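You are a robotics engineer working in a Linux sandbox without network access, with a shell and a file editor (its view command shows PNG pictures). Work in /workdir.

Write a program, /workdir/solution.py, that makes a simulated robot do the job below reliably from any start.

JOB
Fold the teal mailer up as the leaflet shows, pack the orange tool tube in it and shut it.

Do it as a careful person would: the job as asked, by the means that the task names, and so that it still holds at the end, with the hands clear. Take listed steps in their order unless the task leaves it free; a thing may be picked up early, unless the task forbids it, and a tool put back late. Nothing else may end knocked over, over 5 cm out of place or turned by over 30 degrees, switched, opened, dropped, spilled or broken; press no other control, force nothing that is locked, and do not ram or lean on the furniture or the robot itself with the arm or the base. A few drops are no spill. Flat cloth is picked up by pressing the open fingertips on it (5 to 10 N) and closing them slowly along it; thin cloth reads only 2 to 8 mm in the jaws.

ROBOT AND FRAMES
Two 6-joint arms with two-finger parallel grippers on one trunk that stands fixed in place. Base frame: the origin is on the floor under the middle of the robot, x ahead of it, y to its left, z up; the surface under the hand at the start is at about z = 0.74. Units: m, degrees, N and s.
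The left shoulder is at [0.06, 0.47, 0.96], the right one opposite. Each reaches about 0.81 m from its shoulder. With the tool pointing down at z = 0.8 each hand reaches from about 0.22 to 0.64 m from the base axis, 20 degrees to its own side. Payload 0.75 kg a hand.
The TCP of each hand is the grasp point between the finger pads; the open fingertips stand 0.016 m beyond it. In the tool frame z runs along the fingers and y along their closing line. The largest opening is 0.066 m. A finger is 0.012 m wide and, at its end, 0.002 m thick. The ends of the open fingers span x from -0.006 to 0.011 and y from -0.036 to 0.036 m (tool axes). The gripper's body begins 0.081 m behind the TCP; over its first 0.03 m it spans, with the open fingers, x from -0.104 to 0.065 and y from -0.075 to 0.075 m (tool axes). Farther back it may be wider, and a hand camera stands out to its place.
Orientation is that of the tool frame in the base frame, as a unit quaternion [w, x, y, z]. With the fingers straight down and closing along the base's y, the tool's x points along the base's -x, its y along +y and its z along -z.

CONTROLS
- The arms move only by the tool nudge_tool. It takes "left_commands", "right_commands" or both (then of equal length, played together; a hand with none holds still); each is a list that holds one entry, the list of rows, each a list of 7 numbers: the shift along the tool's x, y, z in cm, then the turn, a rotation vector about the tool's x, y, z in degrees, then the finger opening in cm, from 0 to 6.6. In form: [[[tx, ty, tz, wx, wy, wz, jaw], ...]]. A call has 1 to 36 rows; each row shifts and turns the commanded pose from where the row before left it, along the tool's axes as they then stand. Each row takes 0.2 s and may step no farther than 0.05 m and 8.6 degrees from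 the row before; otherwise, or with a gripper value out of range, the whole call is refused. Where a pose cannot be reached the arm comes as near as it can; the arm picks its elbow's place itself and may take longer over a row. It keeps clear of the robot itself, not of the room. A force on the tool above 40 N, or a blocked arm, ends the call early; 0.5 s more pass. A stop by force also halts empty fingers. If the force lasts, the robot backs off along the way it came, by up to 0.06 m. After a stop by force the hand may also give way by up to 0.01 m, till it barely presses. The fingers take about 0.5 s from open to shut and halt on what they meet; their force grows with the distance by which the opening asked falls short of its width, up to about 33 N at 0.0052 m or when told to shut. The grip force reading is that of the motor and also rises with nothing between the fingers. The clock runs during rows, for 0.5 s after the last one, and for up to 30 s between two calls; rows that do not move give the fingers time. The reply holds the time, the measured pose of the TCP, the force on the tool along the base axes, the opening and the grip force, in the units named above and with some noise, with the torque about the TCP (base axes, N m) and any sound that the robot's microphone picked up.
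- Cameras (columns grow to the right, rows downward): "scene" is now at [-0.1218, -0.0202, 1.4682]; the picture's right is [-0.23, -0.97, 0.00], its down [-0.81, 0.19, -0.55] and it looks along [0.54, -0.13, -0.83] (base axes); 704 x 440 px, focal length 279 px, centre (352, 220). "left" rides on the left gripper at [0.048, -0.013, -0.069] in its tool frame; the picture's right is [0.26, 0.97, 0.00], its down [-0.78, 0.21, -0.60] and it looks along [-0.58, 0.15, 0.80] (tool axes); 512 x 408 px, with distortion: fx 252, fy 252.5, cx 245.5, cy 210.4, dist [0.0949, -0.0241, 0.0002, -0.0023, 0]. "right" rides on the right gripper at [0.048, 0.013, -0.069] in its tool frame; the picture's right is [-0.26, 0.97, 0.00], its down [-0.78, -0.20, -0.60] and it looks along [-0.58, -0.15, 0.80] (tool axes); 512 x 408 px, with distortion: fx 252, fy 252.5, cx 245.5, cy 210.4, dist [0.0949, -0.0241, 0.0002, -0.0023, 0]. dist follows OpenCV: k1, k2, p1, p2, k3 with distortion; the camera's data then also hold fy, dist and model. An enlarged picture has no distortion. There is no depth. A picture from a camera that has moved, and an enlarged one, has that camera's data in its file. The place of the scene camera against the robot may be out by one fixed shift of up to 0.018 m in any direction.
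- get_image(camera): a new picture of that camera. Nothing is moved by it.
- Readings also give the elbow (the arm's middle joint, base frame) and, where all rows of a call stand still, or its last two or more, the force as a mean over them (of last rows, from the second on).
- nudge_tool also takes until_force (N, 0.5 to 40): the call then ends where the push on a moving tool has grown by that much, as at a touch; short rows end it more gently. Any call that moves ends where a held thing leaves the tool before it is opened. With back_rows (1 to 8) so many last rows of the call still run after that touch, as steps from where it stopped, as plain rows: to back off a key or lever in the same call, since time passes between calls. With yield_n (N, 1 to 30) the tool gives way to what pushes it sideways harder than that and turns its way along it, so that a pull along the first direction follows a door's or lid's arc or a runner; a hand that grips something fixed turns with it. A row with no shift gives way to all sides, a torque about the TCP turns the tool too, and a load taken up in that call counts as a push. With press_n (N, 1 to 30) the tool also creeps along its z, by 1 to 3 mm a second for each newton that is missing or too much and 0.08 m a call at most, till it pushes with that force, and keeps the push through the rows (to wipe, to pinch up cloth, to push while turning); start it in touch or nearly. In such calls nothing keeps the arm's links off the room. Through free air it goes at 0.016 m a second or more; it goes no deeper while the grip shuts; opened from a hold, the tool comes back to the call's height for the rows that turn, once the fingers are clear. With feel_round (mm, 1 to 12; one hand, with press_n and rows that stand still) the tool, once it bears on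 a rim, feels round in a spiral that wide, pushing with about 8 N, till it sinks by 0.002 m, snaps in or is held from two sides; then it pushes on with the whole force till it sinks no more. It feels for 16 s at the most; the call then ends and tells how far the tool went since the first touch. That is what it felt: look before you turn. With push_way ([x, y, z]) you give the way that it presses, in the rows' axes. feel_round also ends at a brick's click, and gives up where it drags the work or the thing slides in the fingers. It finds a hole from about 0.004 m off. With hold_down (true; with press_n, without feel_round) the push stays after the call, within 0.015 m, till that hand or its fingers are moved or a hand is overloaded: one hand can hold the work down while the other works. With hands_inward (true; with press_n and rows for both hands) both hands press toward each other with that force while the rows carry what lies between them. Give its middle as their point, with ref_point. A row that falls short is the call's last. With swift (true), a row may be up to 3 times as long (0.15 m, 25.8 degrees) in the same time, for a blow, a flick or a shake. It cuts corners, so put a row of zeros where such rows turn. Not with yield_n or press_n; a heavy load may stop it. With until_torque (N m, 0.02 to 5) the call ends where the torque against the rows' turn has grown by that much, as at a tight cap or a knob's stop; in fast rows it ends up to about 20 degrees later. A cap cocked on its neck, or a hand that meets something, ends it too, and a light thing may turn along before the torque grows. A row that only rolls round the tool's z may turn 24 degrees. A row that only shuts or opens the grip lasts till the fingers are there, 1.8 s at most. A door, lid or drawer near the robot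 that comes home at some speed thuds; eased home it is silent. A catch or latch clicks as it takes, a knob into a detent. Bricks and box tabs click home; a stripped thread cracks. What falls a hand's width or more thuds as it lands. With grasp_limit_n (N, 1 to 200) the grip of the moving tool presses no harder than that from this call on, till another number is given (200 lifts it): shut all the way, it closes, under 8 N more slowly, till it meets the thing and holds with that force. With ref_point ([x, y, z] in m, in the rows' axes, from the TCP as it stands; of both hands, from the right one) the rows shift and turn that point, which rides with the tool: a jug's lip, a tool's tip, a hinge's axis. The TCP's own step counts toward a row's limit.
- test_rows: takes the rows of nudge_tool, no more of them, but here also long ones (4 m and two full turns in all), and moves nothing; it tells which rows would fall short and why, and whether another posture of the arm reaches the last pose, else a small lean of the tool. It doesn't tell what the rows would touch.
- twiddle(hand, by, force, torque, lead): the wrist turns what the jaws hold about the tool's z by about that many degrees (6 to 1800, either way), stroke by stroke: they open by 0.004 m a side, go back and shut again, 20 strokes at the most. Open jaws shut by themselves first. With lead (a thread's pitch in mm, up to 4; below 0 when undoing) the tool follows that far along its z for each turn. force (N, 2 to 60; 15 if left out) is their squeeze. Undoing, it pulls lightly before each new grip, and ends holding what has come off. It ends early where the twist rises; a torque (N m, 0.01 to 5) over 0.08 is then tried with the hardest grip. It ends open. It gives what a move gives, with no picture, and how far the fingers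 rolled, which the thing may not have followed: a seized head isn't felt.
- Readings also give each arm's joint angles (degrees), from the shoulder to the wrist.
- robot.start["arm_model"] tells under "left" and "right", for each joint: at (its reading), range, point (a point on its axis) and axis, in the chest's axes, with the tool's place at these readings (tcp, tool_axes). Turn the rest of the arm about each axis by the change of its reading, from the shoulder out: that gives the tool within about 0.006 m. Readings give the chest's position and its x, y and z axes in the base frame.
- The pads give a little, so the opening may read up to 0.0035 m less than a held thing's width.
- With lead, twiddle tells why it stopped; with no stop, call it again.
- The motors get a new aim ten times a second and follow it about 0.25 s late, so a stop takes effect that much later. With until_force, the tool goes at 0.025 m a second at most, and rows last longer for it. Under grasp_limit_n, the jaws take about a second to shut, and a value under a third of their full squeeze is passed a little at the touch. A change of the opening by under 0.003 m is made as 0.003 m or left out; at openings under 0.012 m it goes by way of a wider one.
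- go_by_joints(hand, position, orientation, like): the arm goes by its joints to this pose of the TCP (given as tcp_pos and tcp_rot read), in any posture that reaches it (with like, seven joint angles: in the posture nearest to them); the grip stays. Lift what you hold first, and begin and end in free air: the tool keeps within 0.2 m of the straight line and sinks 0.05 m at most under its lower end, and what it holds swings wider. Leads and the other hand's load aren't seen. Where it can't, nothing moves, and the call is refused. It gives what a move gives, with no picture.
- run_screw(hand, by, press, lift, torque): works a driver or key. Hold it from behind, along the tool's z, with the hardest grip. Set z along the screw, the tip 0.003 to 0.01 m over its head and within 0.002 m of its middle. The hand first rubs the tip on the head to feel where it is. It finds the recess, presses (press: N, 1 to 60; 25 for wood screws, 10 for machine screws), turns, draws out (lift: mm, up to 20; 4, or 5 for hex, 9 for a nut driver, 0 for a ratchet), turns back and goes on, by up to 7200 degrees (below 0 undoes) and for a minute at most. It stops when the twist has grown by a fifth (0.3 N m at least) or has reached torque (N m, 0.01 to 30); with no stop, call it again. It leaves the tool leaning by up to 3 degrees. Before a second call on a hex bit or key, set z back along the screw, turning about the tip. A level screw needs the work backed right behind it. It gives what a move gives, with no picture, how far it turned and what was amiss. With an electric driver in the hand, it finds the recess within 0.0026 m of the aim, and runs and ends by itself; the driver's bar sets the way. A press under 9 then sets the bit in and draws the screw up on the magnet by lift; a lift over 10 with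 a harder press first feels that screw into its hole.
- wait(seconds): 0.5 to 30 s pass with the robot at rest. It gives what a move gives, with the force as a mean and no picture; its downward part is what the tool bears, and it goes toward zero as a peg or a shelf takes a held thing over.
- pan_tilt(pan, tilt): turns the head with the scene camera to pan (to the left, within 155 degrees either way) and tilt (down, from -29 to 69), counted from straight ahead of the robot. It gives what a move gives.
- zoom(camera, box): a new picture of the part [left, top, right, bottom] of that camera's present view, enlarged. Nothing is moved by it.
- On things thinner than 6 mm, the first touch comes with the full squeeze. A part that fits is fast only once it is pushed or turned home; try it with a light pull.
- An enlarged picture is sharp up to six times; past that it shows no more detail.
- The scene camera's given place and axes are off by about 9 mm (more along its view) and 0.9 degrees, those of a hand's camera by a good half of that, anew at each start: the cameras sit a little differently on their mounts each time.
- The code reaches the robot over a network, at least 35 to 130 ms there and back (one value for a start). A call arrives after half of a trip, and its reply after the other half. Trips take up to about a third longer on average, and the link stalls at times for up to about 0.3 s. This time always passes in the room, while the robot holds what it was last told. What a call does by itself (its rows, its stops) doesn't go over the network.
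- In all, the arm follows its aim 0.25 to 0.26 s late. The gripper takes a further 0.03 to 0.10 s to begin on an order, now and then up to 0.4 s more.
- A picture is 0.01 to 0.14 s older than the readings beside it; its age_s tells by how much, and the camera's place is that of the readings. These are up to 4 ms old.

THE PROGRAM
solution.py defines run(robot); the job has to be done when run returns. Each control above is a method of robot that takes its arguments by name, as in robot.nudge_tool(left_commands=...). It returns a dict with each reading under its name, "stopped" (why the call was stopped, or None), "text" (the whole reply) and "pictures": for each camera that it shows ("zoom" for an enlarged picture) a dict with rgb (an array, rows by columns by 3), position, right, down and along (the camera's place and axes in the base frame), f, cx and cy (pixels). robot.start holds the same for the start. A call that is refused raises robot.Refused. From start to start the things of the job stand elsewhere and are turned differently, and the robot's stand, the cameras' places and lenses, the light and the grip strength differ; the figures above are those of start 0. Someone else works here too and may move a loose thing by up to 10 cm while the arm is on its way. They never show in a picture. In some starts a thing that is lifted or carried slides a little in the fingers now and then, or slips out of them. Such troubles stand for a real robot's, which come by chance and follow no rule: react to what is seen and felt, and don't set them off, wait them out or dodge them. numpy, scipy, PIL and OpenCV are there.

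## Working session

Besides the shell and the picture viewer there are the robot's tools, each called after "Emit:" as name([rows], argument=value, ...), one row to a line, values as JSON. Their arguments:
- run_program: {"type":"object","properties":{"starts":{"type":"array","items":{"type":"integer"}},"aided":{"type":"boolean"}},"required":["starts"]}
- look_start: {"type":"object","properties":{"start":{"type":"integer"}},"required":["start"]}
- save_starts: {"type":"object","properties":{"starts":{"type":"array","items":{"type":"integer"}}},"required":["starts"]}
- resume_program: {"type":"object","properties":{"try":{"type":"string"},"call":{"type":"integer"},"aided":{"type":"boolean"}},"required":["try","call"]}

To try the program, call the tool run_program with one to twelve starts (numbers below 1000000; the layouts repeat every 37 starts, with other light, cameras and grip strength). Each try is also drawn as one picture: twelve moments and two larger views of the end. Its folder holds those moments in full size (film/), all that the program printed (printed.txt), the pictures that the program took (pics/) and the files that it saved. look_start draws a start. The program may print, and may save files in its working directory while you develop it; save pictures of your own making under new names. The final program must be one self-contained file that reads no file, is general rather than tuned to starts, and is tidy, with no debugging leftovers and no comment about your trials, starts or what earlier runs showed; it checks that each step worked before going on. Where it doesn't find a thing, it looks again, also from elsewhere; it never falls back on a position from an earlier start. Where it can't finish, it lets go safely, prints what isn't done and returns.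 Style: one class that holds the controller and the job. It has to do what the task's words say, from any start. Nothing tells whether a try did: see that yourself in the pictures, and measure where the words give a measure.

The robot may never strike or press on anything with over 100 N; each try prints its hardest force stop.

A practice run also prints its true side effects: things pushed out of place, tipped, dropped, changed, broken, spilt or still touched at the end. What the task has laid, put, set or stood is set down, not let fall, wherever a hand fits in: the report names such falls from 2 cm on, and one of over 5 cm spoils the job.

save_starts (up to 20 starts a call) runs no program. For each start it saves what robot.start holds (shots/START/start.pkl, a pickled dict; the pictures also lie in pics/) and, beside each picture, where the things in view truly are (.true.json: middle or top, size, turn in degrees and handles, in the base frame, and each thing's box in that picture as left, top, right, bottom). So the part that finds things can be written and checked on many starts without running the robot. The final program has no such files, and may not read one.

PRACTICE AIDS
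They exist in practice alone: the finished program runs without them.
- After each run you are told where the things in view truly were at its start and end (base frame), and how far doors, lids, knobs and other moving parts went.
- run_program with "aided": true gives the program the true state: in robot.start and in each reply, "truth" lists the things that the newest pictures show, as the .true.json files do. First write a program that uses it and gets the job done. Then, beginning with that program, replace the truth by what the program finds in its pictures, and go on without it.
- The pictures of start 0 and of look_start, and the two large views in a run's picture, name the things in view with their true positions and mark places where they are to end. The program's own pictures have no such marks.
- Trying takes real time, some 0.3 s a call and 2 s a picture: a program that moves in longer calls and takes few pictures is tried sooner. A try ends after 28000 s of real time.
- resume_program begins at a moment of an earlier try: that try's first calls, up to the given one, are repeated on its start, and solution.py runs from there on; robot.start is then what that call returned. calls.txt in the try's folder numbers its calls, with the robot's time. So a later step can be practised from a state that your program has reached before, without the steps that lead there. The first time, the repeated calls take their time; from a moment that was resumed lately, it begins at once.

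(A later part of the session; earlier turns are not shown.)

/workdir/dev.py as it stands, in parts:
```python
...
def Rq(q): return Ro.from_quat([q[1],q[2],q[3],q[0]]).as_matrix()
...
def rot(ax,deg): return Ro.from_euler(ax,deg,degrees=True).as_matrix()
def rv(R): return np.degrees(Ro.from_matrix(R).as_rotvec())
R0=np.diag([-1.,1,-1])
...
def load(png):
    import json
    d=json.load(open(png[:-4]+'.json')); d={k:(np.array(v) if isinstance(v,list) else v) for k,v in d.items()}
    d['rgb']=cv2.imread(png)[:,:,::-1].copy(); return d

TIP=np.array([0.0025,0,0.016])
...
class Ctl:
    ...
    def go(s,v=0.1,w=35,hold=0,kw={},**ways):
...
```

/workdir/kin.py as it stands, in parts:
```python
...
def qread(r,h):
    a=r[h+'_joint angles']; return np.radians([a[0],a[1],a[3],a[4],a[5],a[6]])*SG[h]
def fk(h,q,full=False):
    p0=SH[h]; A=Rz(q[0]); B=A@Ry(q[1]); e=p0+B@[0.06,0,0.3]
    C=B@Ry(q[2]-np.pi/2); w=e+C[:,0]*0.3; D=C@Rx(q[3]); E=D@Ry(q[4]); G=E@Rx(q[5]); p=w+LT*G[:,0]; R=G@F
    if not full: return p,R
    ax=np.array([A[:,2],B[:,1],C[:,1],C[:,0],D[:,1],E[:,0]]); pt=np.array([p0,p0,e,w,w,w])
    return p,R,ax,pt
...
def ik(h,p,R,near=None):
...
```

Emit:
run_program(starts=[18,1], aided=true)

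```text
start 18: the program ran to its end; ended at 206 s after 110 calls; force stops 0; side effects: none; picture: runs/006_start18/film.png
truly, at the start (base frame, m): teal mailer middle [0.322, -0.048, 0.741], turned -89.0 degrees; orange tool tube middle [0.538, 0.152, 0.753], turned -7.0 degrees; teal mailer inside top [0.326, -0.048, 0.743], turned -89.0 degrees; teal mailer right back ear middle [0.406, -0.161, 0.741], turned to 0.0 degrees (shut 90.0, open 0.0); teal mailer right wall top middle [0.325, -0.198, 0.741], turned to 0.0 degrees (shut 90.0, open 0.0); teal mailer right outer wall middle [0.325, -0.168, 0.741], turned to -0.0 degrees (shut 90.0, open 0.0); teal mailer right inner wall middle [0.326, -0.228, 0.741], turned to 0.0 degrees (shut 90.0, open 0.0); teal mailer left wall top middle [0.319, 0.101, 0.741], turned to 0.0 degrees (shut 90.0, open 0.0); teal mailer left inner wall middle [0.319, 0.131, 0.741], turned to 0.0 degrees (shut 90.0, open 0.0); teal mailer left outer wall middle [0.32, 0.072, 0.741], turned to -0.0 degrees (shut 90.0, open 0.0); teal mailer right lid wing middle [0.49, -0.146, 0.741], turned to 0.0 degrees (shut 90.0, open 0.0); teal mailer right front ear middle [0.243, -0.165, 0.741], turned to -0.0 degrees (shut 90.0, open 0.0); teal mailer left back ear middle [0.402, 0.068, 0.741], turned to 0.0 degrees (shut 90.0, open 0.0); teal mailer back wall middle [0.406, -0.047, 0.741], turned to -0.0 degrees (shut 90.0, open 0.0); teal mailer left front ear middle [0.238, 0.065, 0.741], turned to -0.0 degrees (shut 90.0, open 0.0); teal mailer lid middle [0.487, -0.045, 0.741], turned to -0.0 degrees (shut 90.0, open 0.0)
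truly, at the end (base frame, m): teal mailer middle [0.322, -0.048, 0.741], turned -89.0 degrees; orange tool tube middle [0.538, 0.152, 0.753], turned -7.0 degrees; teal mailer inside top [0.326, -0.048, 0.743], turned -89.0 degrees; red hose plug middle [0.385, -0.419, 0.747], turned 0.0 degrees; green hose plug middle [0.34, -0.549, 0.747], turned 0.0 degrees; blue hose plug middle [0.43, -0.444, 0.747], turned 0.0 degrees; yellow hose plug middle [0.475, -0.439, 0.747], turned 0.0 degrees; pin block middle [0.478, 0.585, 0.752], turned -90.0 degrees; teal mailer right inner wall middle [0.326, -0.228, 0.741], turned to 0.0 degrees (shut 90.0, open 0.0); teal mailer right wall top middle [0.325, -0.198, 0.741], turned to 0.0 degrees (shut 90.0, open 0.0); drilled hub middle [0.439, 0.688, 0.754], turned -110.0 degrees; teal mailer right outer wall middle [0.325, -0.168, 0.741], turned to -0.0 degrees (shut 90.0, open 0.0); teal mailer right front ear middle [0.243, -0.165, 0.741], turned to -0.0 degrees (shut 90.0, open 0.0); teal mailer right back ear middle [0.406, -0.161, 0.741], turned to 0.0 degrees (shut 90.0, open 0.0); teal mailer left inner wall middle [0.319, 0.131, 0.741], turned to 0.0 degrees (shut 90.0, open 0.0); teal mailer left wall top middle [0.319, 0.101, 0.741], turned to 0.0 degrees (shut 90.0, open 0.0)
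truly, parts that move: teal mailer right back ear turns from 90 (shut) to 0 (open) degrees: 0 at the start, 0 to 0 on the way, 0 at the end; teal mailer right wall top turns from 90 (shut) to 0 (open) degrees: 0 at the start, 0 to 0 on the way, 0 at the end; teal mailer right outer wall turns from 90 (shut) to 0 (open) degrees: -0 at the start, -0 to -0 on the way, -0 at the end; teal mailer right inner wall turns from 90 (shut) to 0 (open) degrees: 0 at the start, 0 to 0 on the way, 0 at the end; teal mailer left wall top turns from 90 (shut) to 0 (open) degrees: 0 at the start, 0 to 0 on the way, 0 at the end; teal mailer left inner wall turns from 90 (shut) to 0 (open) degrees: 0 at the start, 0 to 0 on the way, 0 at the end; teal mailer left outer wall turns from 90 (shut) to 0 (open) degrees: -0 at the start, -0 to -0 on the way, -0 at the end; teal mailer right lid wing turns from 90 (shut) to 0 (open) degrees: 0 at the start, 0 to 0 on the way, 0 at the end

start 1: the program ran to its end; ended at 198 s after 110 calls; force stops 0; side effects: none; picture: runs/006_start1/film.png
truly, at the start (base frame, m): teal mailer middle [0.359, -0.017, 0.741], turned -93.0 degrees; orange tool tube middle [0.469, 0.235, 0.753], turned -21.0 degrees; teal mailer inside top [0.363, -0.017, 0.743], turned -93.0 degrees; teal mailer front wall middle [0.277, -0.013, 0.741], turned to 0.0 degrees (shut 90.0, open 0.0); teal mailer right front ear middle [0.272, -0.127, 0.741], turned to -0.0 degrees (shut 90.0, open 0.0); teal mailer right outer wall middle [0.353, -0.136, 0.741], turned to -0.0 degrees (shut 90.0, open 0.0); teal mailer right wall top middle [0.352, -0.166, 0.741], turned to 0.0 degrees (shut 90.0, open 0.0); teal mailer right inner wall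 middle [0.35, -0.196, 0.741], turned to 0.0 degrees (shut 90.0, open 0.0); teal mailer left front ear middle [0.283, 0.102, 0.741], turned to -0.0 degrees (shut 90.0, open 0.0); teal mailer right back ear middle [0.435, -0.135, 0.741], turned to 0.0 degrees (shut 90.0, open 0.0); teal mailer back wall middle [0.442, -0.021, 0.741], turned to -0.0 degrees (shut 90.0, open 0.0); teal mailer left inner wall middle [0.368, 0.162, 0.741], turned to 0.0 degrees (shut 90.0, open 0.0); teal mailer left wall top middle [0.367, 0.133, 0.741], turned to 0.0 degrees (shut 90.0, open 0.0); teal mailer left outer wall middle [0.365, 0.103, 0.741], turned to -0.0 degrees (shut 90.0, open 0.0); teal mailer left back ear middle [0.446, 0.094, 0.741], turned to 0.0 degrees (shut 90.0, open 0.0); red hose plug middle [0.284, -0.319, 0.747], turned 0.0 degrees
truly, at the end (base frame, m): teal mailer middle [0.359, -0.017, 0.741], turned -93.0 degrees; orange tool tube middle [0.469, 0.235, 0.753], turned -21.0 degrees; teal mailer inside top [0.363, -0.017, 0.743], turned -93.0 degrees; green hose plug middle [0.239, -0.449, 0.747], turned 0.0 degrees; blue hose plug middle [0.329, -0.344, 0.747], turned 0.0 degrees; yellow hose plug middle [0.374, -0.339, 0.747], turned 0.0 degrees; red hose plug middle [0.284, -0.319, 0.747], turned 0.0 degrees; pin block middle [0.378, 0.685, 0.752], turned -90.0 degrees; teal mailer right inner wall middle [0.35, -0.196, 0.741], turned to 0.0 degrees (shut 90.0, open 0.0); teal mailer right wall top middle [0.352, -0.166, 0.741], turned to 0.0 degrees (shut 90.0, open 0.0); teal mailer left inner wall middle [0.368, 0.162, 0.741], turned to 0.0 degrees (shut 90.0, open 0.0); hose chart middle [0.657, -0.575, 0.873], turned -90.0 degrees; teal mailer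 right outer wall middle [0.353, -0.136, 0.741], turned to -0.0 degrees (shut 90.0, open 0.0); teal mailer right front ear middle [0.272, -0.127, 0.741], turned to -0.0 degrees (shut 90.0, open 0.0); teal mailer left wall top middle [0.367, 0.133, 0.741], turned to 0.0 degrees (shut 90.0, open 0.0); drilled hub middle [0.339, 0.788, 0.754], turned -110.0 degrees
truly, parts that move: teal mailer front wall turns from 90 (shut) to 0 (open) degrees: 0 at the start, 0 to 0 on the way, 0 at the end; teal mailer right front ear turns from 90 (shut) to 0 (open) degrees: -0 at the start, -0 to -0 on the way, -0 at the end; teal mailer right outer wall turns from 90 (shut) to 0 (open) degrees: -0 at the start, -0 to -0 on the way, -0 at the end; teal mailer right wall top turns from 90 (shut) to 0 (open) degrees: 0 at the start, 0 to 0 on the way, 0 at the end; teal mailer right inner wall turns from 90 (shut) to 0 (open) degrees: 0 at the start, 0 to 0 on the way, 0 at the end; teal mailer left front ear turns from 90 (shut) to 0 (open) degrees: -0 at the start, -0 to -0 on the way, -0 at the end; teal mailer right back ear turns from 90 (shut) to 0 (open) degrees: 0 at the start, 0 to 0 on the way, 0 at the end; teal mailer back wall turns from 90 (shut) to 0 (open) degrees: -0 at the start, -0 to -0 on the way, -0 at the end
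```

```bash
cd /workdir; cat > vis.py <<'EOF'
import numpy as np, cv2
from scipy.spatial.transform import Rotation as Ro
from scipy.ndimage import map_coordinates, gaussian_filter
# half outline (u,v) mm, going from the front middle over the left side to the back middle
HALF=[[(-110.5,12),(-110.5,91.5)],[(-108.5,93),(-106.5,119),(-92,144),(-64,144)],
 [(-58.5,146),(-58.5,148.5)],[(-54.5,149),(-51.5,206.5),(-42,206.5)],[(-18,206.5),(18,206.5)],[(42,206.5),(51.5,206.5),(54.5,149)],
 [(64,144),(92,144),(106.5,119),(108.5,97)],[(117,98),(125,105.5),(143,119),(159,127),(198.5,127),(213.5,84.5)],[(222,78),(247,78)],[(267.5,55),(267.5,0)]]
SLOT=[[(18,85.5),(18,90.3),(42,90.3),(42,85.5),(18,85.5)][::-1],[(-42,85.5),(-42,90.3),(-18,90.3),(-18,85.5),(-42,85.5)][::-1]]
def samples(lines,step=4):
    P=[];N=[];I=[];k=0
    for ln in lines:
        for a,b in zip(ln[:-1],ln[1:]):
            a=np.array(a,float);b=np.array(b,float);L=np.linalg.norm(b-a);t=(b-a)/L;n=np.array([-t[1],t[0]])
            for s in np.arange(2,L-1.9,step):
                for m in(1,-1): P.append([*((a+t*s)*[1,m]),0]);N.append([*(n*[1,m]),0]);I.append(k)
            k+=1
    return np.array(P)/1000,np.array(N),np.array(I)
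EP,EN,EI=samples(HALF+SLOT)
def campose(c):
    R=np.c_[c['right'],c['down'],c['along']]; U,_,V=np.linalg.svd(R); return np.array(c['position']),U@V
def proj(c,X):
    x=X[...,0]/X[...,2]; y=X[...,1]/X[...,2]
    if 'dist' in c:
        k1,k2,p1,p2,k3=c['dist']; r=np.minimum(x*x+y*y,2.2); g=1+r*(k1+r*(k2+r*k3))
        x,y=x*g+2*p1*x*y+p2*(r+2*x*x),y*g+p1*(r+2*y*y)+2*p2*x*y
    return np.stack([c['cx']+c['f']*x,c['cy']+c.get('fy',c['f'])*y],-1)
OFF=0.5
def tealness(rgb):
    a=rgb.astype('f4'); return gaussian_filter((a[...,2]+a[...,1])/2-a[...,0],0.6), a.max(2)
def edges(c,T,X,Nn,rng):
    t,br=T; u=proj(c,X); n=proj(c,X+Nn*1e-4)-u
    e=np.cross(Nn,c['_up']); tt=proj(c,X+e*1e-4)-u; nn=np.stack([-tt[:,1],tt[:,0]],1); nn*=np.sign((nn*n).sum(1))[:,None]/np.linalg.norm(nn,axis=1)[:,None]
    s=np.arange(-rng-4,rng+4.1,0.5); G=u[:,None]+nn[:,None]*s[None,:,None]-OFF
    pr=map_coordinates(t,[G[...,1],G[...,0]],order=1,cval=np.nan); b=map_coordinates(br,[G[...,1],G[...,0]],order=1)
    pr=np.maximum(pr,0)
    g=pr[:,:-4]-pr[:,4:]; g=np.nan_to_num(g); g[:,:6]=0; g[:,-6:]=0
    sc=g*np.exp(-0.5*(s[2:-2]/(rng+1e-9))**2); k=sc.argmax(1)+2; i=np.arange(len(k)); k=np.clip(k,7,len(s)-8)
    lvl=pr[i,k-6]; out=pr[i,k+6]
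    w=np.stack([pr[i,k+j] for j in range(-6,7)],1)
    pos=s[k]-3.25+0.5*np.clip((w-out[:,None])/(lvl-out+1e-6)[:,None],0,1.1).sum(1)
    good=(X[:,2]>0.03)&(lvl>35)&(out<0.35*lvl)&np.isfinite(pos)&(b[i,np.minimum(k+14,len(s)-1)]>60)&(np.abs(X[:,:2]/X[:,2:]).max(1)<1.15)
    return u+nn*pos[:,None],nn,good
def fit(c,p,R,rngs=(30,20,12,6,4,3,3),P=EP,N=EN):
    # p,R: camera in blank frame
    T=tealness(c['rgb'])
    for rng in rngs:
        c['_up']=R[2]
        U,nn,good=edges(c,T,(P-p)@R,N@R,rng); U=U[good];nn=nn[good];Q=P[good]
        for it in range(6):
            f=lambda d:((proj(c,(Q-p-d[:3])@(Ro.from_rotvec(d[3:]).as_matrix()@R))-U)*nn).sum(1)
            r=f(np.zeros(6)); J=np.stack([(f(e*1e-5)-r)/1e-5 for e in np.eye(6)],1)
            w=1/(1+(r/max(0.4,rng/6))**2); H=J.T@(J*w[:,None])+np.diag([1e3]*3+[1e2]*3)*rng**2/9
            d=-np.linalg.solve(H,J.T@(w*r)); p=p+d[:3]; R=Ro.from_rotvec(d[3:]).as_matrix()@R
    return p,R,dict(r=r,good=good,H=H,U=U,w=w)
def draw(c,p,R,info=None,P=EP):
    im=c['rgb'].copy(); X=(P-p)@R
    for u in proj(c,X[X[:,2]>0.03]):
        if abs(u).max()<2000: cv2.circle(im,(int(u[0]),int(u[1])),1,(255,0,0),-1)
    return im
EOF
cat > t2.py <<'EOF'
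from dev import *; from kin import *; from vis import *
def blank(st):
    T={t['name']:t for t in st['truth']}; m=T['teal mailer']; 
    loc={'right outer wall':(0,-.0935),'left outer wall':(0,.0935),'right wall top':(0,-.147),'left wall top':(0,.147),'right inner wall':(0,-.154),'left inner wall':(0,.154),'front wall':(-.0565,0),'back wall':(.0565,0),'lid':(.1097,0),'right back ear':(.084,-.0905),'left back ear':(.084,.0905),'right front ear':(-.084,-.0905),'left front ear':(-.084,.0905)}
    A=np.array([loc[k] for k in loc if 'teal mailer '+k in T]+[(0,0)]); B=np.array([T['teal mailer '+k]['pivot'][:2] for k in loc if 'teal mailer '+k in T]+[m['centre'][:2]])
    a=A-A.mean(0); b=B-B.mean(0); y=np.arctan2((a[:,0]*b[:,1]-a[:,1]*b[:,0]).sum(),(a*b).sum()); M=Rz(y)
    return np.r_[B.mean(0)-M[:2,:2]@A.mean(0),0.7425],M
if __name__=='__main__':
  out={}
  for s in (18,1):
    log,st=pickle.load(open(f'runs/006_start{s}/log.pkl','rb')); c0,M=blank(st); ims=[]; D=[]
    for e in log:
        h=e[0]; c=list(e[1]['pictures'].values())[0]; p0,R0_=campose(c)
        p,R,info=fit(c,M.T@(p0-c0),M.T@R0_); ims.append(draw(c,p,R))
        pw=c0+M@p; Rw=M@R
        print(h[0],info['good'].sum(),np.median(abs(info['r'])).round(2),((pw-p0)*1000).round(1),rv(Rw@R0_.T).round(1),end=' ; ')
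        if h!='scene':
            pr,Rr=np.array(e[2][h+'_tcp_pos']),Rq(e[2][h+'_tcp_rot'])
            Rt=Rw@R0_.T@Rr; tip=pw+Rw@R0_.T@(pr+Rr@TIP-p0)
            print('tip',((tip-pr-Rr@TIP)*1000).round(1),end='')
            D.append(dict(h=h,pw=pw,Rw=Rw,p0=p0,R0=R0_,r=e[2],cmd=e[3],n=info['good'].sum(),res=np.median(abs(info['r'])),H=info['H'],M=M,info=info))
        print()
    out[s]=D
    cv2.imwrite('m.png',np.vstack([np.hstack(ims[1+4*k:5+4*k]) for k in(0,8)])[:,:,::-1])
  pickle.dump(out,open('cal.pkl','wb'))
EOF
python3 t2.py > o.txt; head -16 o.txt; sed -n 28,40p o.txt;  sed -n 54,62p o.txt
```

```text
s 326 0.3 [-0.9  2.4 -9.4] [0.2 0.4 0.4] ; 
l 213 0.19 [-3.6  0.5  7.5] [ 1.  -0.6 -1.2] ; tip [-3.5  1.2  7.2]
l 222 0.26 [-5.   1.   6.8] [ 1.1 -0.9 -1. ] ; tip [-4.4  1.5  7. ]
l 206 0.23 [-3.9  1.7  6.2] [ 1.1 -1.1 -1. ] ; tip [-3.1  2.7  6. ]
l 262 0.19 [-4.   4.9  4.2] [ 0.8 -1.5 -1. ] ; tip [-3.   5.2  4.5]
l 259 0.21 [-0.2  2.1  5.2] [ 0.6 -0.2 -1.9] ; tip [-1.5  2.7  4.8]
l 239 0.22 [-3.4  3.8  4.8] [ 0.8 -1.4 -1.1] ; tip [-2.1  4.3  5.1]
l 276 0.18 [-3.1  2.   6.1] [ 0.6 -0.4 -1.8] ; tip [-3.7  1.5  6. ]
l 203 0.27 [-2.1  2.4  5.2] [ 1.4 -0.7 -1.4] ; tip [-2.7  4.2  3.6]
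l 187 0.28 [-3.3  4.1  3.9] [ 1.  -1.4 -1.1] ; tip [-2.2  5.4  3.2]
l 255 0.25 [-2.1  5.2  4.7] [ 1.3 -1.2 -1.2] ; tip [-1.6  7.2  3.2]
l 181 0.17 [-0.5 -6.1  6.9] [ 0.4 -0.5 -0.7] ; tip [ 0.4 -6.2  7.4]
l 155 0.32 [-0.5  0.4  5.5] [ 1.3 -0.5 -1.3] ; tip [-0.6  2.6  4.6]
l 235 0.2 [-2.6  6.   3.2] [ 1.2 -1.1 -1.3] ; tip [-2.4  7.5  2. ]
l 254 0.22 [-2.9  6.8  4.1] [ 1.1 -1.5 -0.9] ; tip [-1.7  8.4  3. ]
l 148 0.17 [-0.6 -5.2  5.5] [ 0.8 -0.4 -1. ] ; tip [-0.1 -4.4  5.7]
r 184 0.23 [-6.9  5.8  5.2] [ 0.8 -0.4 -6.6] ; tip [-4.8  3.6  5.5]
r 147 0.35 [1.5 4.5 7.6] [ 0.7  1.2 -6.7] ; tip [-1.6  4.5  7.2]
r 181 0.21 [-13.7   2.3   0.6] [ 4.  -0.3 -5.6] ; tip [-10.9   1.7   2.5]
r 194 0.27 [-8.5 -4.  -0.5] [ 4.  -0.9 -5.9] ; tip [-2.6  0.8  2.6]
r 205 0.25 [-5.6  3.2  7.1] [ 1.6  1.  -6.6] ; tip [-3.8  0.4  7.1]
r 145 0.27 [-4.1  0.3  3.7] [-1.8  0.9 -6.2] ; tip [ 0.6 -2.   2. ]
r 183 0.3 [-5.2  1.2  3.1] [-0.4 -0.1 -6.4] ; tip [-1.2 -0.1  2.9]
r 141 0.28 [1.7 1.3 3.9] [-1.8  1.4 -6.2] ; tip [ 1.2 -0.1  3.7]
r 125 0.18 [-3.5  4.6  5.6] [ 1.   0.2 -7. ] ; tip [-3.   1.7  5.6]
r 218 0.23 [-0.6  6.1  8.7] [ 0.7  1.4 -6.7] ; tip [-3.3  5.2  8.3]
r 261 0.2 [-5.9 -8.3  1.5] [ 2.2 -0.9 -6.4] ; tip [ 1.6 -3.1  3.3]
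r 155 0.34 [-1.   3.3  5.4] [-2.2  0.4 -5.7] ; tip [-1.9  3.1  5.8]
r 147 0.25 [-9.2 -4.3  2. ] [ 3.3 -0.6 -6.4] ; tip [-2.6  0.9  4.9]
s 354 0.23 [-9.7 -3.9 24.2] [-0.5  0.8 -0.1] ; 
l 259 0.23 [-7.3  2.3 15.8] [-2.6  0.9  2.9] ; tip [-8.2  1.2 15.3]
l 213 0.25 [-5.1  0.8 13.3] [-2.9  0.3  2.9] ; tip [-3.7 -1.4 15. ]
l 231 0.27 [-9.7  0.4  9.8] [-3.6  0.9  1.7] ; tip [-9.8 -2.8 11.2]
l 218 0.24 [-4.9  1.5 10.7] [-3.5  0.6  2.2] ; tip [-4.1 -2.4 13. ]
l 262 0.27 [-11.8   3.8   8.7] [-3.9  1.3  1.5] ; tip [-12.1  -0.3  11.5]
l 275 0.24 [1.8 9.2 9.4] [-1.3  0.   4.1] ; tip [ 5.2  8.2 10.5]
l 263 0.25 [-9.8  2.6  7.3] [-3.8  1.3  1.4] ; tip [-10.7  -2.1   9.3]
l 229 0.2 [-6.5 -2.8 13.4] [-2.5  0.5  2.3] ; tip [-8.  -4.6 12.2]
```

View /workdir/m.png

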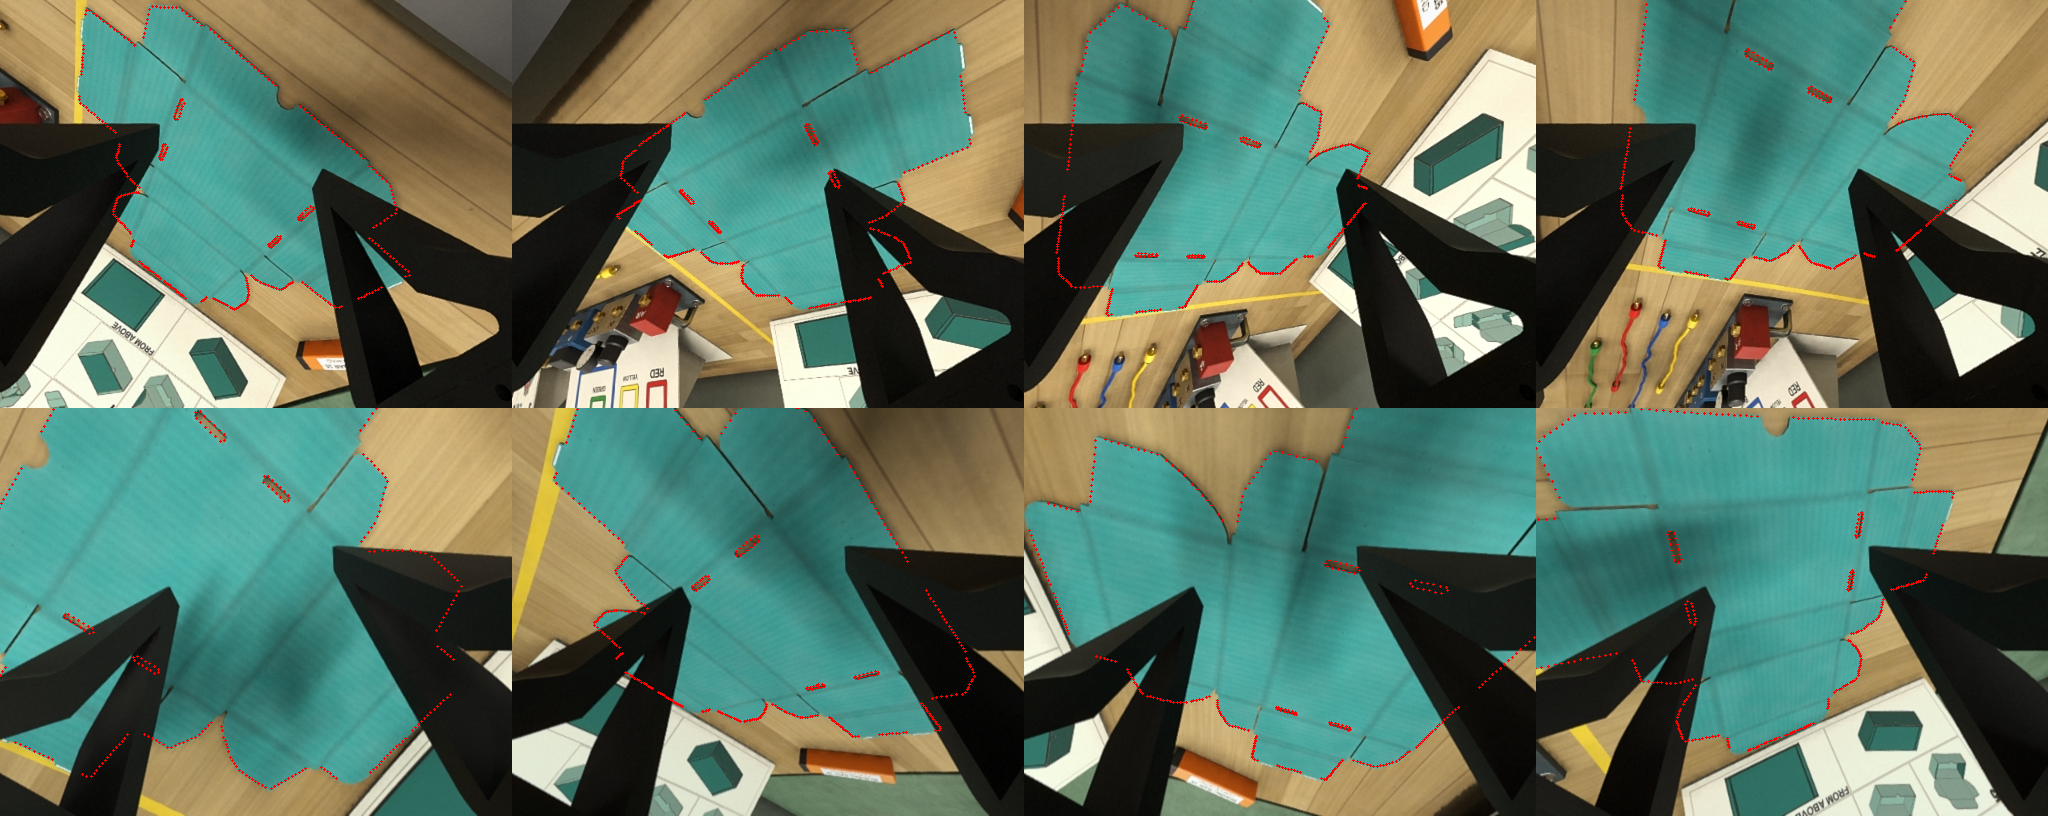

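```bash
cd /workdir; cat > t3.py <<'EOF'
from dev import *; from kin import *
from scipy.optimize import least_squares
out=pickle.load(open('cal.pkl','rb'))
def grav(h,q):
    p,R,ax,pt=fk(h,q,True); e=pt[2]; w=pt[3]
    ms=[(0.8,SH[h]+0.7*(e-SH[h]),1),(0.4,e+0.35*(w-e),2),(0.41,e+0.85*(w-e),3),(0.115,w+0.045*R[:,2],4),(0.25,w+0.09*R[:,2],5),(0.42,w+R[:,2]*0.1-0.034*R[:,0],5),(0.17,w+R[:,2]*0.155,5)]
    t=np.zeros(6)
    for m,c,k in ms:
        for j in range(k+1): t[j]+=ax[j]@np.cross(c-pt[j],[0,0,-9.81*m])
    return t
def prep(D,h):
    D=[d for d in D if d['h']==h]; prev=None
    for d in D:
        pr,Rr=np.array(d['r'][h+'_tcp_pos']),Rq(d['r'][h+'_tcp_rot']); d['q']=qread(d['r'],h)
        d['qc']=ik(h,*d['cmd'][:2],d['q']); d['g']=grav(h,d['q']); d['dq']=np.sign(d['q']-prev) if prev is not None else np.zeros(6); prev=d['q']
        d['mp']=Rr.T@(d['p0']-pr); d['mR']=Rr.T@d['R0']; d['pr']=pr; d['Rr']=Rr
    return [d for d in D if d['n']>100 and d['res']<0.5]
def res(x,D,h,mode):
    r=[]
    for d in D:
        dq=x[:6].copy()
        if 'g' in mode: dq+=x[12:18]*d['g']
        if 's' in mode: dq+=x[18:24]*np.tanh(d['g']/0.02)
        if 'd' in mode: dq+=x[24:30]*d['dq']
        if 'k' in mode: dq+=x[36:42]*(d['q']-[0,0.5,1.3,0,1,0])
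        p0,Ra=fk(h,d['q']); p,R=fk(h,d['q']+dq); p=p+d['pr']-p0; R=R@Ra.T@d['Rr']
        if 'b' in mode: B=Ro.from_rotvec(x[33:36]).as_matrix(); p=B@(p-SH[h])+SH[h]+x[30:33]; R=B@R
        pc=p+R@(d['mp']+x[6:9]); Rc=R@Ro.from_rotvec(x[9:12]).as_matrix()@d['mR']
        r.append(np.r_[(pc-d['pw'])*1000,rv(Rc@d['Rw'].T)*3])
    return np.r_[np.array(r).ravel(),x*10]
if __name__=='__main__':
  for s in out:
    for h in('left','right'):
        D=prep(out[s],h)
        e=np.degrees([d['qc']-d['q'] for d in D]); dq=np.array([d['dq'] for d in D])
        print(s,h,len(D),'cmd-read mean',e.mean(0).round(2),'dir',(e*dq).mean(0).round(2),'rest',(e-e.mean(0)-dq*(e*dq).mean(0)).std(0).round(2))
        for mode in('','g','gs','gsd','gsb','gsk'):
            f=least_squares(res,np.zeros(42),args=(D,h,mode),loss='soft_l1'); r=f.fun[:-42].reshape(-1,6); x=f.x
            print('  ',mode,r.std(0).round(2),'off',np.degrees(x[:6]).round(1),'cam',(x[6:9]*1000).round(1),np.degrees(x[9:12]).round(1),*[(k,np.degrees(x[a:a+6]).round(2)) for k,a in (('g',12),('s',18),('d',24),('b',30),('k',36)) if k in mode[-1:] or mode=='gs' and k=='g'])
EOF
python3 t3.py | sed 's/array//g'
```

```text
18 left 26 cmd-read mean [-0.04 -0.42  0.04 -0.2   0.02 -0.03] dir [ 0.06  0.9   0.28 -0.01  0.09  0.24] rest [0.15 0.56 0.41 0.24 0.31 0.23]
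    [0.73 1.07 1.34 0.58 0.34 0.31] off [-0.1  0.  -0.1  1.1  0.  -0.2] cam [ 1.9 -4.8 -5.6] [-0.2  0.7  0.8]
   g [0.66 1.01 1.21 0.64 0.42 0.34] off [-0.1 -0.3  2.7  1.1  0.1 -0.2] cam [ 1.9 -4.7 -5.2] [-0.2  0.7  0.8] ('g', ([-0.  ,  0.04, -0.68,  0.09,  0.54,  0.07]))
   gs [0.67 0.97 1.21 0.63 0.4  0.26] off [-0.1 -0.2  1.4  1.1  0.1 -0.2] cam [ 1.8 -4.7 -5.1] [-0.2  0.7  0.8] ('g', ([-0.  ,  0.04, -0.7 ,  0.24,  1.16, -3.3 ])) ('s', ([-0.  , -0.19,  1.38, -0.05, -0.14,  0.21]))
   gsd [0.68 0.96 1.2  0.65 0.4  0.24] off [-0.1 -0.2  1.4  1.1  0.1 -0.2] cam [ 1.8 -4.7 -5. ] [-0.2  0.7  0.8] ('d', ([ 0.01, -0.01,  0.01, -0.06,  0.02,  0.03]))
   gsb [0.6  0.57 0.84 0.41 0.46 0.23] off [-0.1 -0.6  0.7  1.7  0.  -0.1] cam [ 2.3 -5.5 -7.2] [-0.2  0.7  0.4] ('b', ([ 0.12, -0.14, -0.23, -0.49,  0.43, -0.24]))
   gsk [0.75 0.65 1.23 0.61 0.35 0.25] off [ 0.2 -0.   0.3  1.1  0.3  0.1] cam [ 1.2 -4.7 -3.5] [-0.2  0.7  0.5] ('k', ([ 0.38,  1.12,  0.92, -0.27,  0.61,  0.07]))
18 right 26 cmd-read mean [-0.08 -0.42  0.08  0.35 -0.09 -0.53] dir [0.14 0.62 0.27 0.15 0.05 0.14] rest [0.18 0.59 0.3  0.26 0.35 0.31]
    [1.4  2.21 1.48 0.72 0.64 0.73] off [-0.  -0.8  1.7  1.5 -3.   2. ] cam [ 4.   3.1 -5. ] [ 0.3 -0.3  3.4]
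   g [1.38 2.06 1.03 0.71 0.91 0.37] off [-0.  -1.6  2.9  1.6 -2.9  1.8] cam [ 3.9  3.3 -4.9] [ 0.3 -0.3  3.7] ('g', ([ 0.  ,  0.09, -0.31,  0.39, -0.3 , -6.71]))
   gs [1.39 2.03 1.03 0.77 0.86 0.38] off [-0.  -0.8  1.5  1.6 -3.   1.7] cam [ 4.   3.4 -5.2] [ 0.4 -0.3  3.8] ('g', ([ 0.  ,  0.09, -0.31,  0.66, -0.03, -4.92])) ('s', ([ 0.  , -0.77,  1.46, -0.19, -0.07, -0.14]))
   gsd [1.27 1.93 0.95 0.76 0.81 0.47] off [-0.  -0.7  1.7  1.5 -2.9  1.8] cam [ 3.7  3.3 -4.5] [ 0.3 -0.3  3.8] ('d', ([ 0.08,  0.02, -0.06,  0.09, -0.03, -0.05]))
   gsb [0.87 0.85 0.64 0.47 0.59 0.28] off [-0.7  0.3  0.3  1.1 -2.2  2.7] cam [ 3.8  2.7 -4.7] [ 0.4 -0.2  2.6] ('b', ([-0.51, -0.15,  0.01,  0.64, -0.11,  0.2 ]))
   gsk [1.5  1.02 1.07 0.66 0.92 0.48] off [-1.5 -1.5  2.3  1.4 -2.4  2.5] cam [ 2.1  2.9 -0.4] [ 0.3 -0.4  3.2] ('k', ([ 1.7 , -0.26,  0.06,  0.75,  0.46,  0.18]))
1 left 26 cmd-read mean [ 0.06 -0.87  0.49 -0.23 -0.47  0.17] dir [0.12 0.86 0.22 0.12 0.08 0.23] rest [0.12 0.45 0.52 0.21 0.35 0.25]
    [0.91 1.23 1.4  0.69 0.43 0.73] off [ 0.1 -0.5  1.4 -1.9 -2.8 -1.1] cam [  4.    0.9 -14.7] [-0.  -0.5 -0.7]
   g [0.86 1.28 0.9  0.69 0.38 0.4 ] off [ 0.1 -1.5  1.9 -1.9 -2.9 -0.9] cam [  3.9   0.7 -14.8] [-0.  -0.4 -0.9] ('g', ([-0.  ,  0.1 , -0.1 , -0.45, -0.2 , -6.71]))
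   gs [0.86 1.29 0.9  0.68 0.39 0.38] off [ 0.1 -0.7  1.  -1.9 -2.9 -0.9] cam [  3.9   0.7 -14.8] [-0.  -0.4 -0.9] ('g', ([ 0.  ,  0.1 , -0.12, -0.43, -0.17, -7.7 ])) ('s', ([-0.  , -0.74,  0.99, -0.01, -0.01,  0.06]))
   gsd [0.84 1.16 0.88 0.69 0.37 0.39] off [ 0.1 -0.7  1.2 -1.9 -2.9 -0.9] cam [  3.8   0.6 -15. ] [-0.  -0.4 -0.9] ('d', ([ 0.01, -0.07, -0.16,  0.02, -0.1 , -0.  ]))
   gsb [0.77 0.65 0.59 0.39 0.3  0.2 ] off [ 0.3 -0.1  0.5 -1.7 -2.3 -0.6] cam [  3.1   0.8 -14. ] [-0.1 -0.4 -1. ] ('b', ([-0.34,  0.05, -0.09, -0.72, -0.16,  0.21]))
   gsk [0.78 0.89 1.05 0.63 0.35 0.33] off [ 1.3 -0.5  2.3 -1.9 -2.4 -0.7] cam [  1.8   0.7 -10.3] [ 0.  -0.4 -1.2] ('k', ([ 1.22,  0.57, -0.56, -0.05, -0.65,  0.33]))
1 right 26 cmd-read mean [-0.03 -0.61  0.56 -0.15 -0.31  0.09] dir [0.15 0.67 0.18 0.09 0.17 0.12] rest [0.1  0.43 0.46 0.17 0.31 0.23]
    [0.95 1.16 1.2  0.53 0.46 0.57] off [-0.5 -0.4  0.9  2.4 -1.9 -0.1] cam [  5.5  -1.8 -12.5] [0.1 0.6 0.2]
   g [0.9  1.02 0.82 0.38 0.68 0.38] off [-0.5 -1.5  2.2  2.6 -1.9 -0.2] cam [  5.4  -1.7 -12.1] [0.1 0.6 0.3] ('g', ([-0.  ,  0.12, -0.34,  0.6 , -0.65, -2.31]))
   gs [0.86 1.   0.82 0.38 0.67 0.39] off [-0.5 -0.7  1.1  2.5 -1.9 -0.2] cam [  5.4  -1.7 -12.2] [0.  0.5 0.3] ('g', ([ 0.  ,  0.12, -0.33,  0.9 , -0.3 , -2.37])) ('s', ([ 0.  , -0.74,  1.1 , -0.14, -0.08, -0.03]))
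   gsd [0.83 0.97 0.81 0.4  0.68 0.41] off [-0.5 -0.8  1.1  2.5 -1.8 -0.1] cam [  5.2  -1.7 -12.2] [0.  0.5 0.2] ('d', ([ 0.02, -0.03, -0.05,  0.05, -0.03, -0.  ]))
   gsb [0.69 0.74 0.51 0.31 0.4  0.27] off [-0.6 -0.1  0.3  1.8 -1.6  0.5] cam [  4.9  -1.5 -10.8] [ 0.1  0.5 -0.1] ('b', ([-0.17, -0.16,  0.08,  0.51,  0.37,  0.08]))
   gsk [0.75 0.77 0.81 0.42 0.63 0.35] off [-1.2  0.8  0.7  2.4 -1.4  0. ] cam [ 4.4 -1.8 -9.6] [0.  0.5 0.1] ('k', ([ 0.71,  2.02, -0.22,  0.27, -0.68,  0.17]))
```

```bash
cd /workdir
cat > solution.py <<'EOF'
import sys; sys.path.insert(0,'/workdir')
from dev import *; from kin import *
def run(robot):
    c=Ctl(robot); log=[]
    for y,z,t in((0.2,0.8,35),(0.12,0.85,10)):
        c.go(left=[([0.33,y,z],rot('x',-t)@R0,6.6)],right=[([0.33,-y,z],rot('x',t)@R0,6.6)])
        q={h:ik(h,*c.cmd[h][:2]) for h in c.cmd}
        seq=[0]*3+[0.3]*9+[0]*3+[-0.3]*12+[0]*2+[1.5,1.5,-1.5,-1.5,-1.5,0,0,0,0]
        for d in seq:
            w={}
            for h in q:
                q[h]=q[h]-np.radians(d); p,R=fk(h,q[h]); w[h]=[(p+R@TIP,R,6.6)]
            c.go(v=0.2,**w); log.append(({h:q[h].copy() for h in q},c.r))
        for i in range(4):
            c.r=robot.wait(seconds=4); log.append(({h:q[h].copy() for h in q},c.r))
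    pickle.dump(log,open('log.pkl','wb'))
EOF
```

```text
(no output)
```

Emit:
run_program(starts=[18])

```text
start 18: the program ran to its end; ended at 103 s after 86 calls; force stops 0; side effects: none; picture: runs/007_start18/film.png
truly, at the start (base frame, m): teal mailer middle [0.322, -0.048, 0.741], turned -89.0 degrees; orange tool tube middle [0.538, 0.152, 0.753], turned -7.0 degrees; teal mailer inside top [0.326, -0.048, 0.743], turned -89.0 degrees; teal mailer right back ear middle [0.406, -0.161, 0.741], turned to 0.0 degrees (shut 90.0, open 0.0); teal mailer right wall top middle [0.325, -0.198, 0.741], turned to 0.0 degrees (shut 90.0, open 0.0); teal mailer right outer wall middle [0.325, -0.168, 0.741], turned to -0.0 degrees (shut 90.0, open 0.0); teal mailer right inner wall middle [0.326, -0.228, 0.741], turned to 0.0 degrees (shut 90.0, open 0.0); teal mailer left wall top middle [0.319, 0.101, 0.741], turned to 0.0 degrees (shut 90.0, open 0.0); teal mailer left inner wall middle [0.319, 0.131, 0.741], turned to 0.0 degrees (shut 90.0, open 0.0); teal mailer left outer wall middle [0.32, 0.072, 0.741], turned to -0.0 degrees (shut 90.0, open 0.0); teal mailer right lid wing middle [0.49, -0.146, 0.741], turned to 0.0 degrees (shut 90.0, open 0.0); teal mailer right front ear middle [0.243, -0.165, 0.741], turned to -0.0 degrees (shut 90.0, open 0.0); teal mailer left back ear middle [0.402, 0.068, 0.741], turned to 0.0 degrees (shut 90.0, open 0.0); teal mailer back wall middle [0.406, -0.047, 0.741], turned to -0.0 degrees (shut 90.0, open 0.0); teal mailer left front ear middle [0.238, 0.065, 0.741], turned to -0.0 degrees (shut 90.0, open 0.0); teal mailer lid middle [0.487, -0.045, 0.741], turned to -0.0 degrees (shut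 90.0, open 0.0)
truly, at the end (base frame, m): teal mailer middle [0.322, -0.048, 0.741], turned -89.0 degrees; orange tool tube middle [0.538, 0.152, 0.753], turned -7.0 degrees; teal mailer inside top [0.326, -0.048, 0.743], turned -89.0 degrees; teal mailer left inner wall middle [0.319, 0.131, 0.741], turned to 0.0 degrees (shut 90.0, open 0.0); teal mailer left wall top middle [0.319, 0.101, 0.741], turned to 0.0 degrees (shut 90.0, open 0.0); teal mailer right outer wall middle [0.325, -0.168, 0.741], turned to -0.0 degrees (shut 90.0, open 0.0); teal mailer right front ear middle [0.243, -0.165, 0.741], turned to -0.0 degrees (shut 90.0, open 0.0); teal mailer right wall top middle [0.325, -0.198, 0.741], turned to 0.0 degrees (shut 90.0, open 0.0); teal mailer left outer wall middle [0.32, 0.072, 0.741], turned to -0.0 degrees (shut 90.0, open 0.0); teal mailer front wall middle [0.24, -0.05, 0.741], turned to -0.0 degrees (shut 90.0, open 0.0); teal mailer right inner wall middle [0.326, -0.228, 0.741], turned to 0.0 degrees (shut 90.0, open 0.0); teal mailer left back ear middle [0.402, 0.068, 0.741], turned to 0.0 degrees (shut 90.0, open 0.0); teal mailer right back ear middle [0.406, -0.161, 0.741], turned to 0.0 degrees (shut 90.0, open 0.0); teal mailer left front ear middle [0.238, 0.065, 0.741], turned to -0.0 degrees (shut 90.0, open 0.0); teal mailer back wall middle [0.406, -0.047, 0.741], turned to -0.0 degrees (shut 90.0, open 0.0); teal mailer left lid wing middle [0.486, 0.056, 0.741], turned to 0.0 degrees (shut 90.0, open 0.0)
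truly, parts that move: teal mailer right back ear turns from 90 (shut) to 0 (open) degrees: 0 at the start, 0 to 0 on the way, 0 at the end; teal mailer right wall top turns from 90 (shut) to 0 (open) degrees: 0 at the start, 0 to 0 on the way, 0 at the end; teal mailer right outer wall turns from 90 (shut) to 0 (open) degrees: -0 at the start, -0 to -0 on the way, -0 at the end; teal mailer right inner wall turns from 90 (shut) to 0 (open) degrees: 0 at the start, 0 to 0 on the way, 0 at the end; teal mailer left wall top turns from 90 (shut) to 0 (open) degrees: 0 at the start, 0 to 0 on the way, 0 at the end; teal mailer left inner wall turns from 90 (shut) to 0 (open) degrees: 0 at the start, 0 to 0 on the way, 0 at the end; teal mailer left outer wall turns from 90 (shut) to 0 (open) degrees: -0 at the start, -0 to -0 on the way, -0 at the end; teal mailer right lid wing turns from 90 (shut) to 0 (open) degrees: 0 at the start, 0 to 0 on the way, 0 at the end
```

```bash
cd /workdir; cat > t4.py <<'EOF'
from dev import *; from kin import *
import glob
log=pickle.load(open(sorted(glob.glob('runs/*/log.pkl'))[-1],'rb'))
W=np.full((900,1800,3),255,'u1')
for a,h in enumerate(('left','right')):
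    qc=np.array([l[0][h] for l in log]); qr=np.array([qread(l[1],h) for l in log]); e=np.degrees(qc-qr)
    for j in range(6):
        x0=(j%3)*600; y0=(j//3)*450+225
        for g in(-1,0,1): cv2.line(W,(x0,y0-g*140),(x0+590,y0-g*140),(200,200,200),1)
        pts=np.c_[x0+np.arange(len(e))*7,y0-e[:,j]*140].astype(int)
        cv2.polylines(W,[pts],False,(255,0,0) if a else (0,0,255),1)
        for p in pts: cv2.circle(W,tuple(map(int,p)),2,(255,0,0) if a else (0,0,255),-1)
    F_=np.array([l[1].get(h+'_mean force',l[1][h+'_contact_force']) for l in log]); T_=np.array([l[1][h+'_wrist_torque'] for l in log])
    tau=np.array([jac(h,qr[i]).T@np.r_[F_[i],T_[i]] for i in range(len(log))])
    print(h,[np.polyfit(np.radians(e[:,j]),tau[:,j],1).round(1) for j in range(6)])
cv2.imwrite('m.png',W)
EOF
python3 t4.py
```

```text
left [array([-15.8,  -0. ]), array([-42.6,  -0.1]), array([-62.3,   0.2]), array([-8.8,  0. ]), array([-6.8, -0. ]), array([ 0.3, -0. ])]
right [array([-9.7, -0. ]), array([-35.2,   0.1]), array([-70.3,   0.2]), array([ 1.4, -0. ]), array([-31.3,  -0.1]), array([ 0.6, -0. ])]
```

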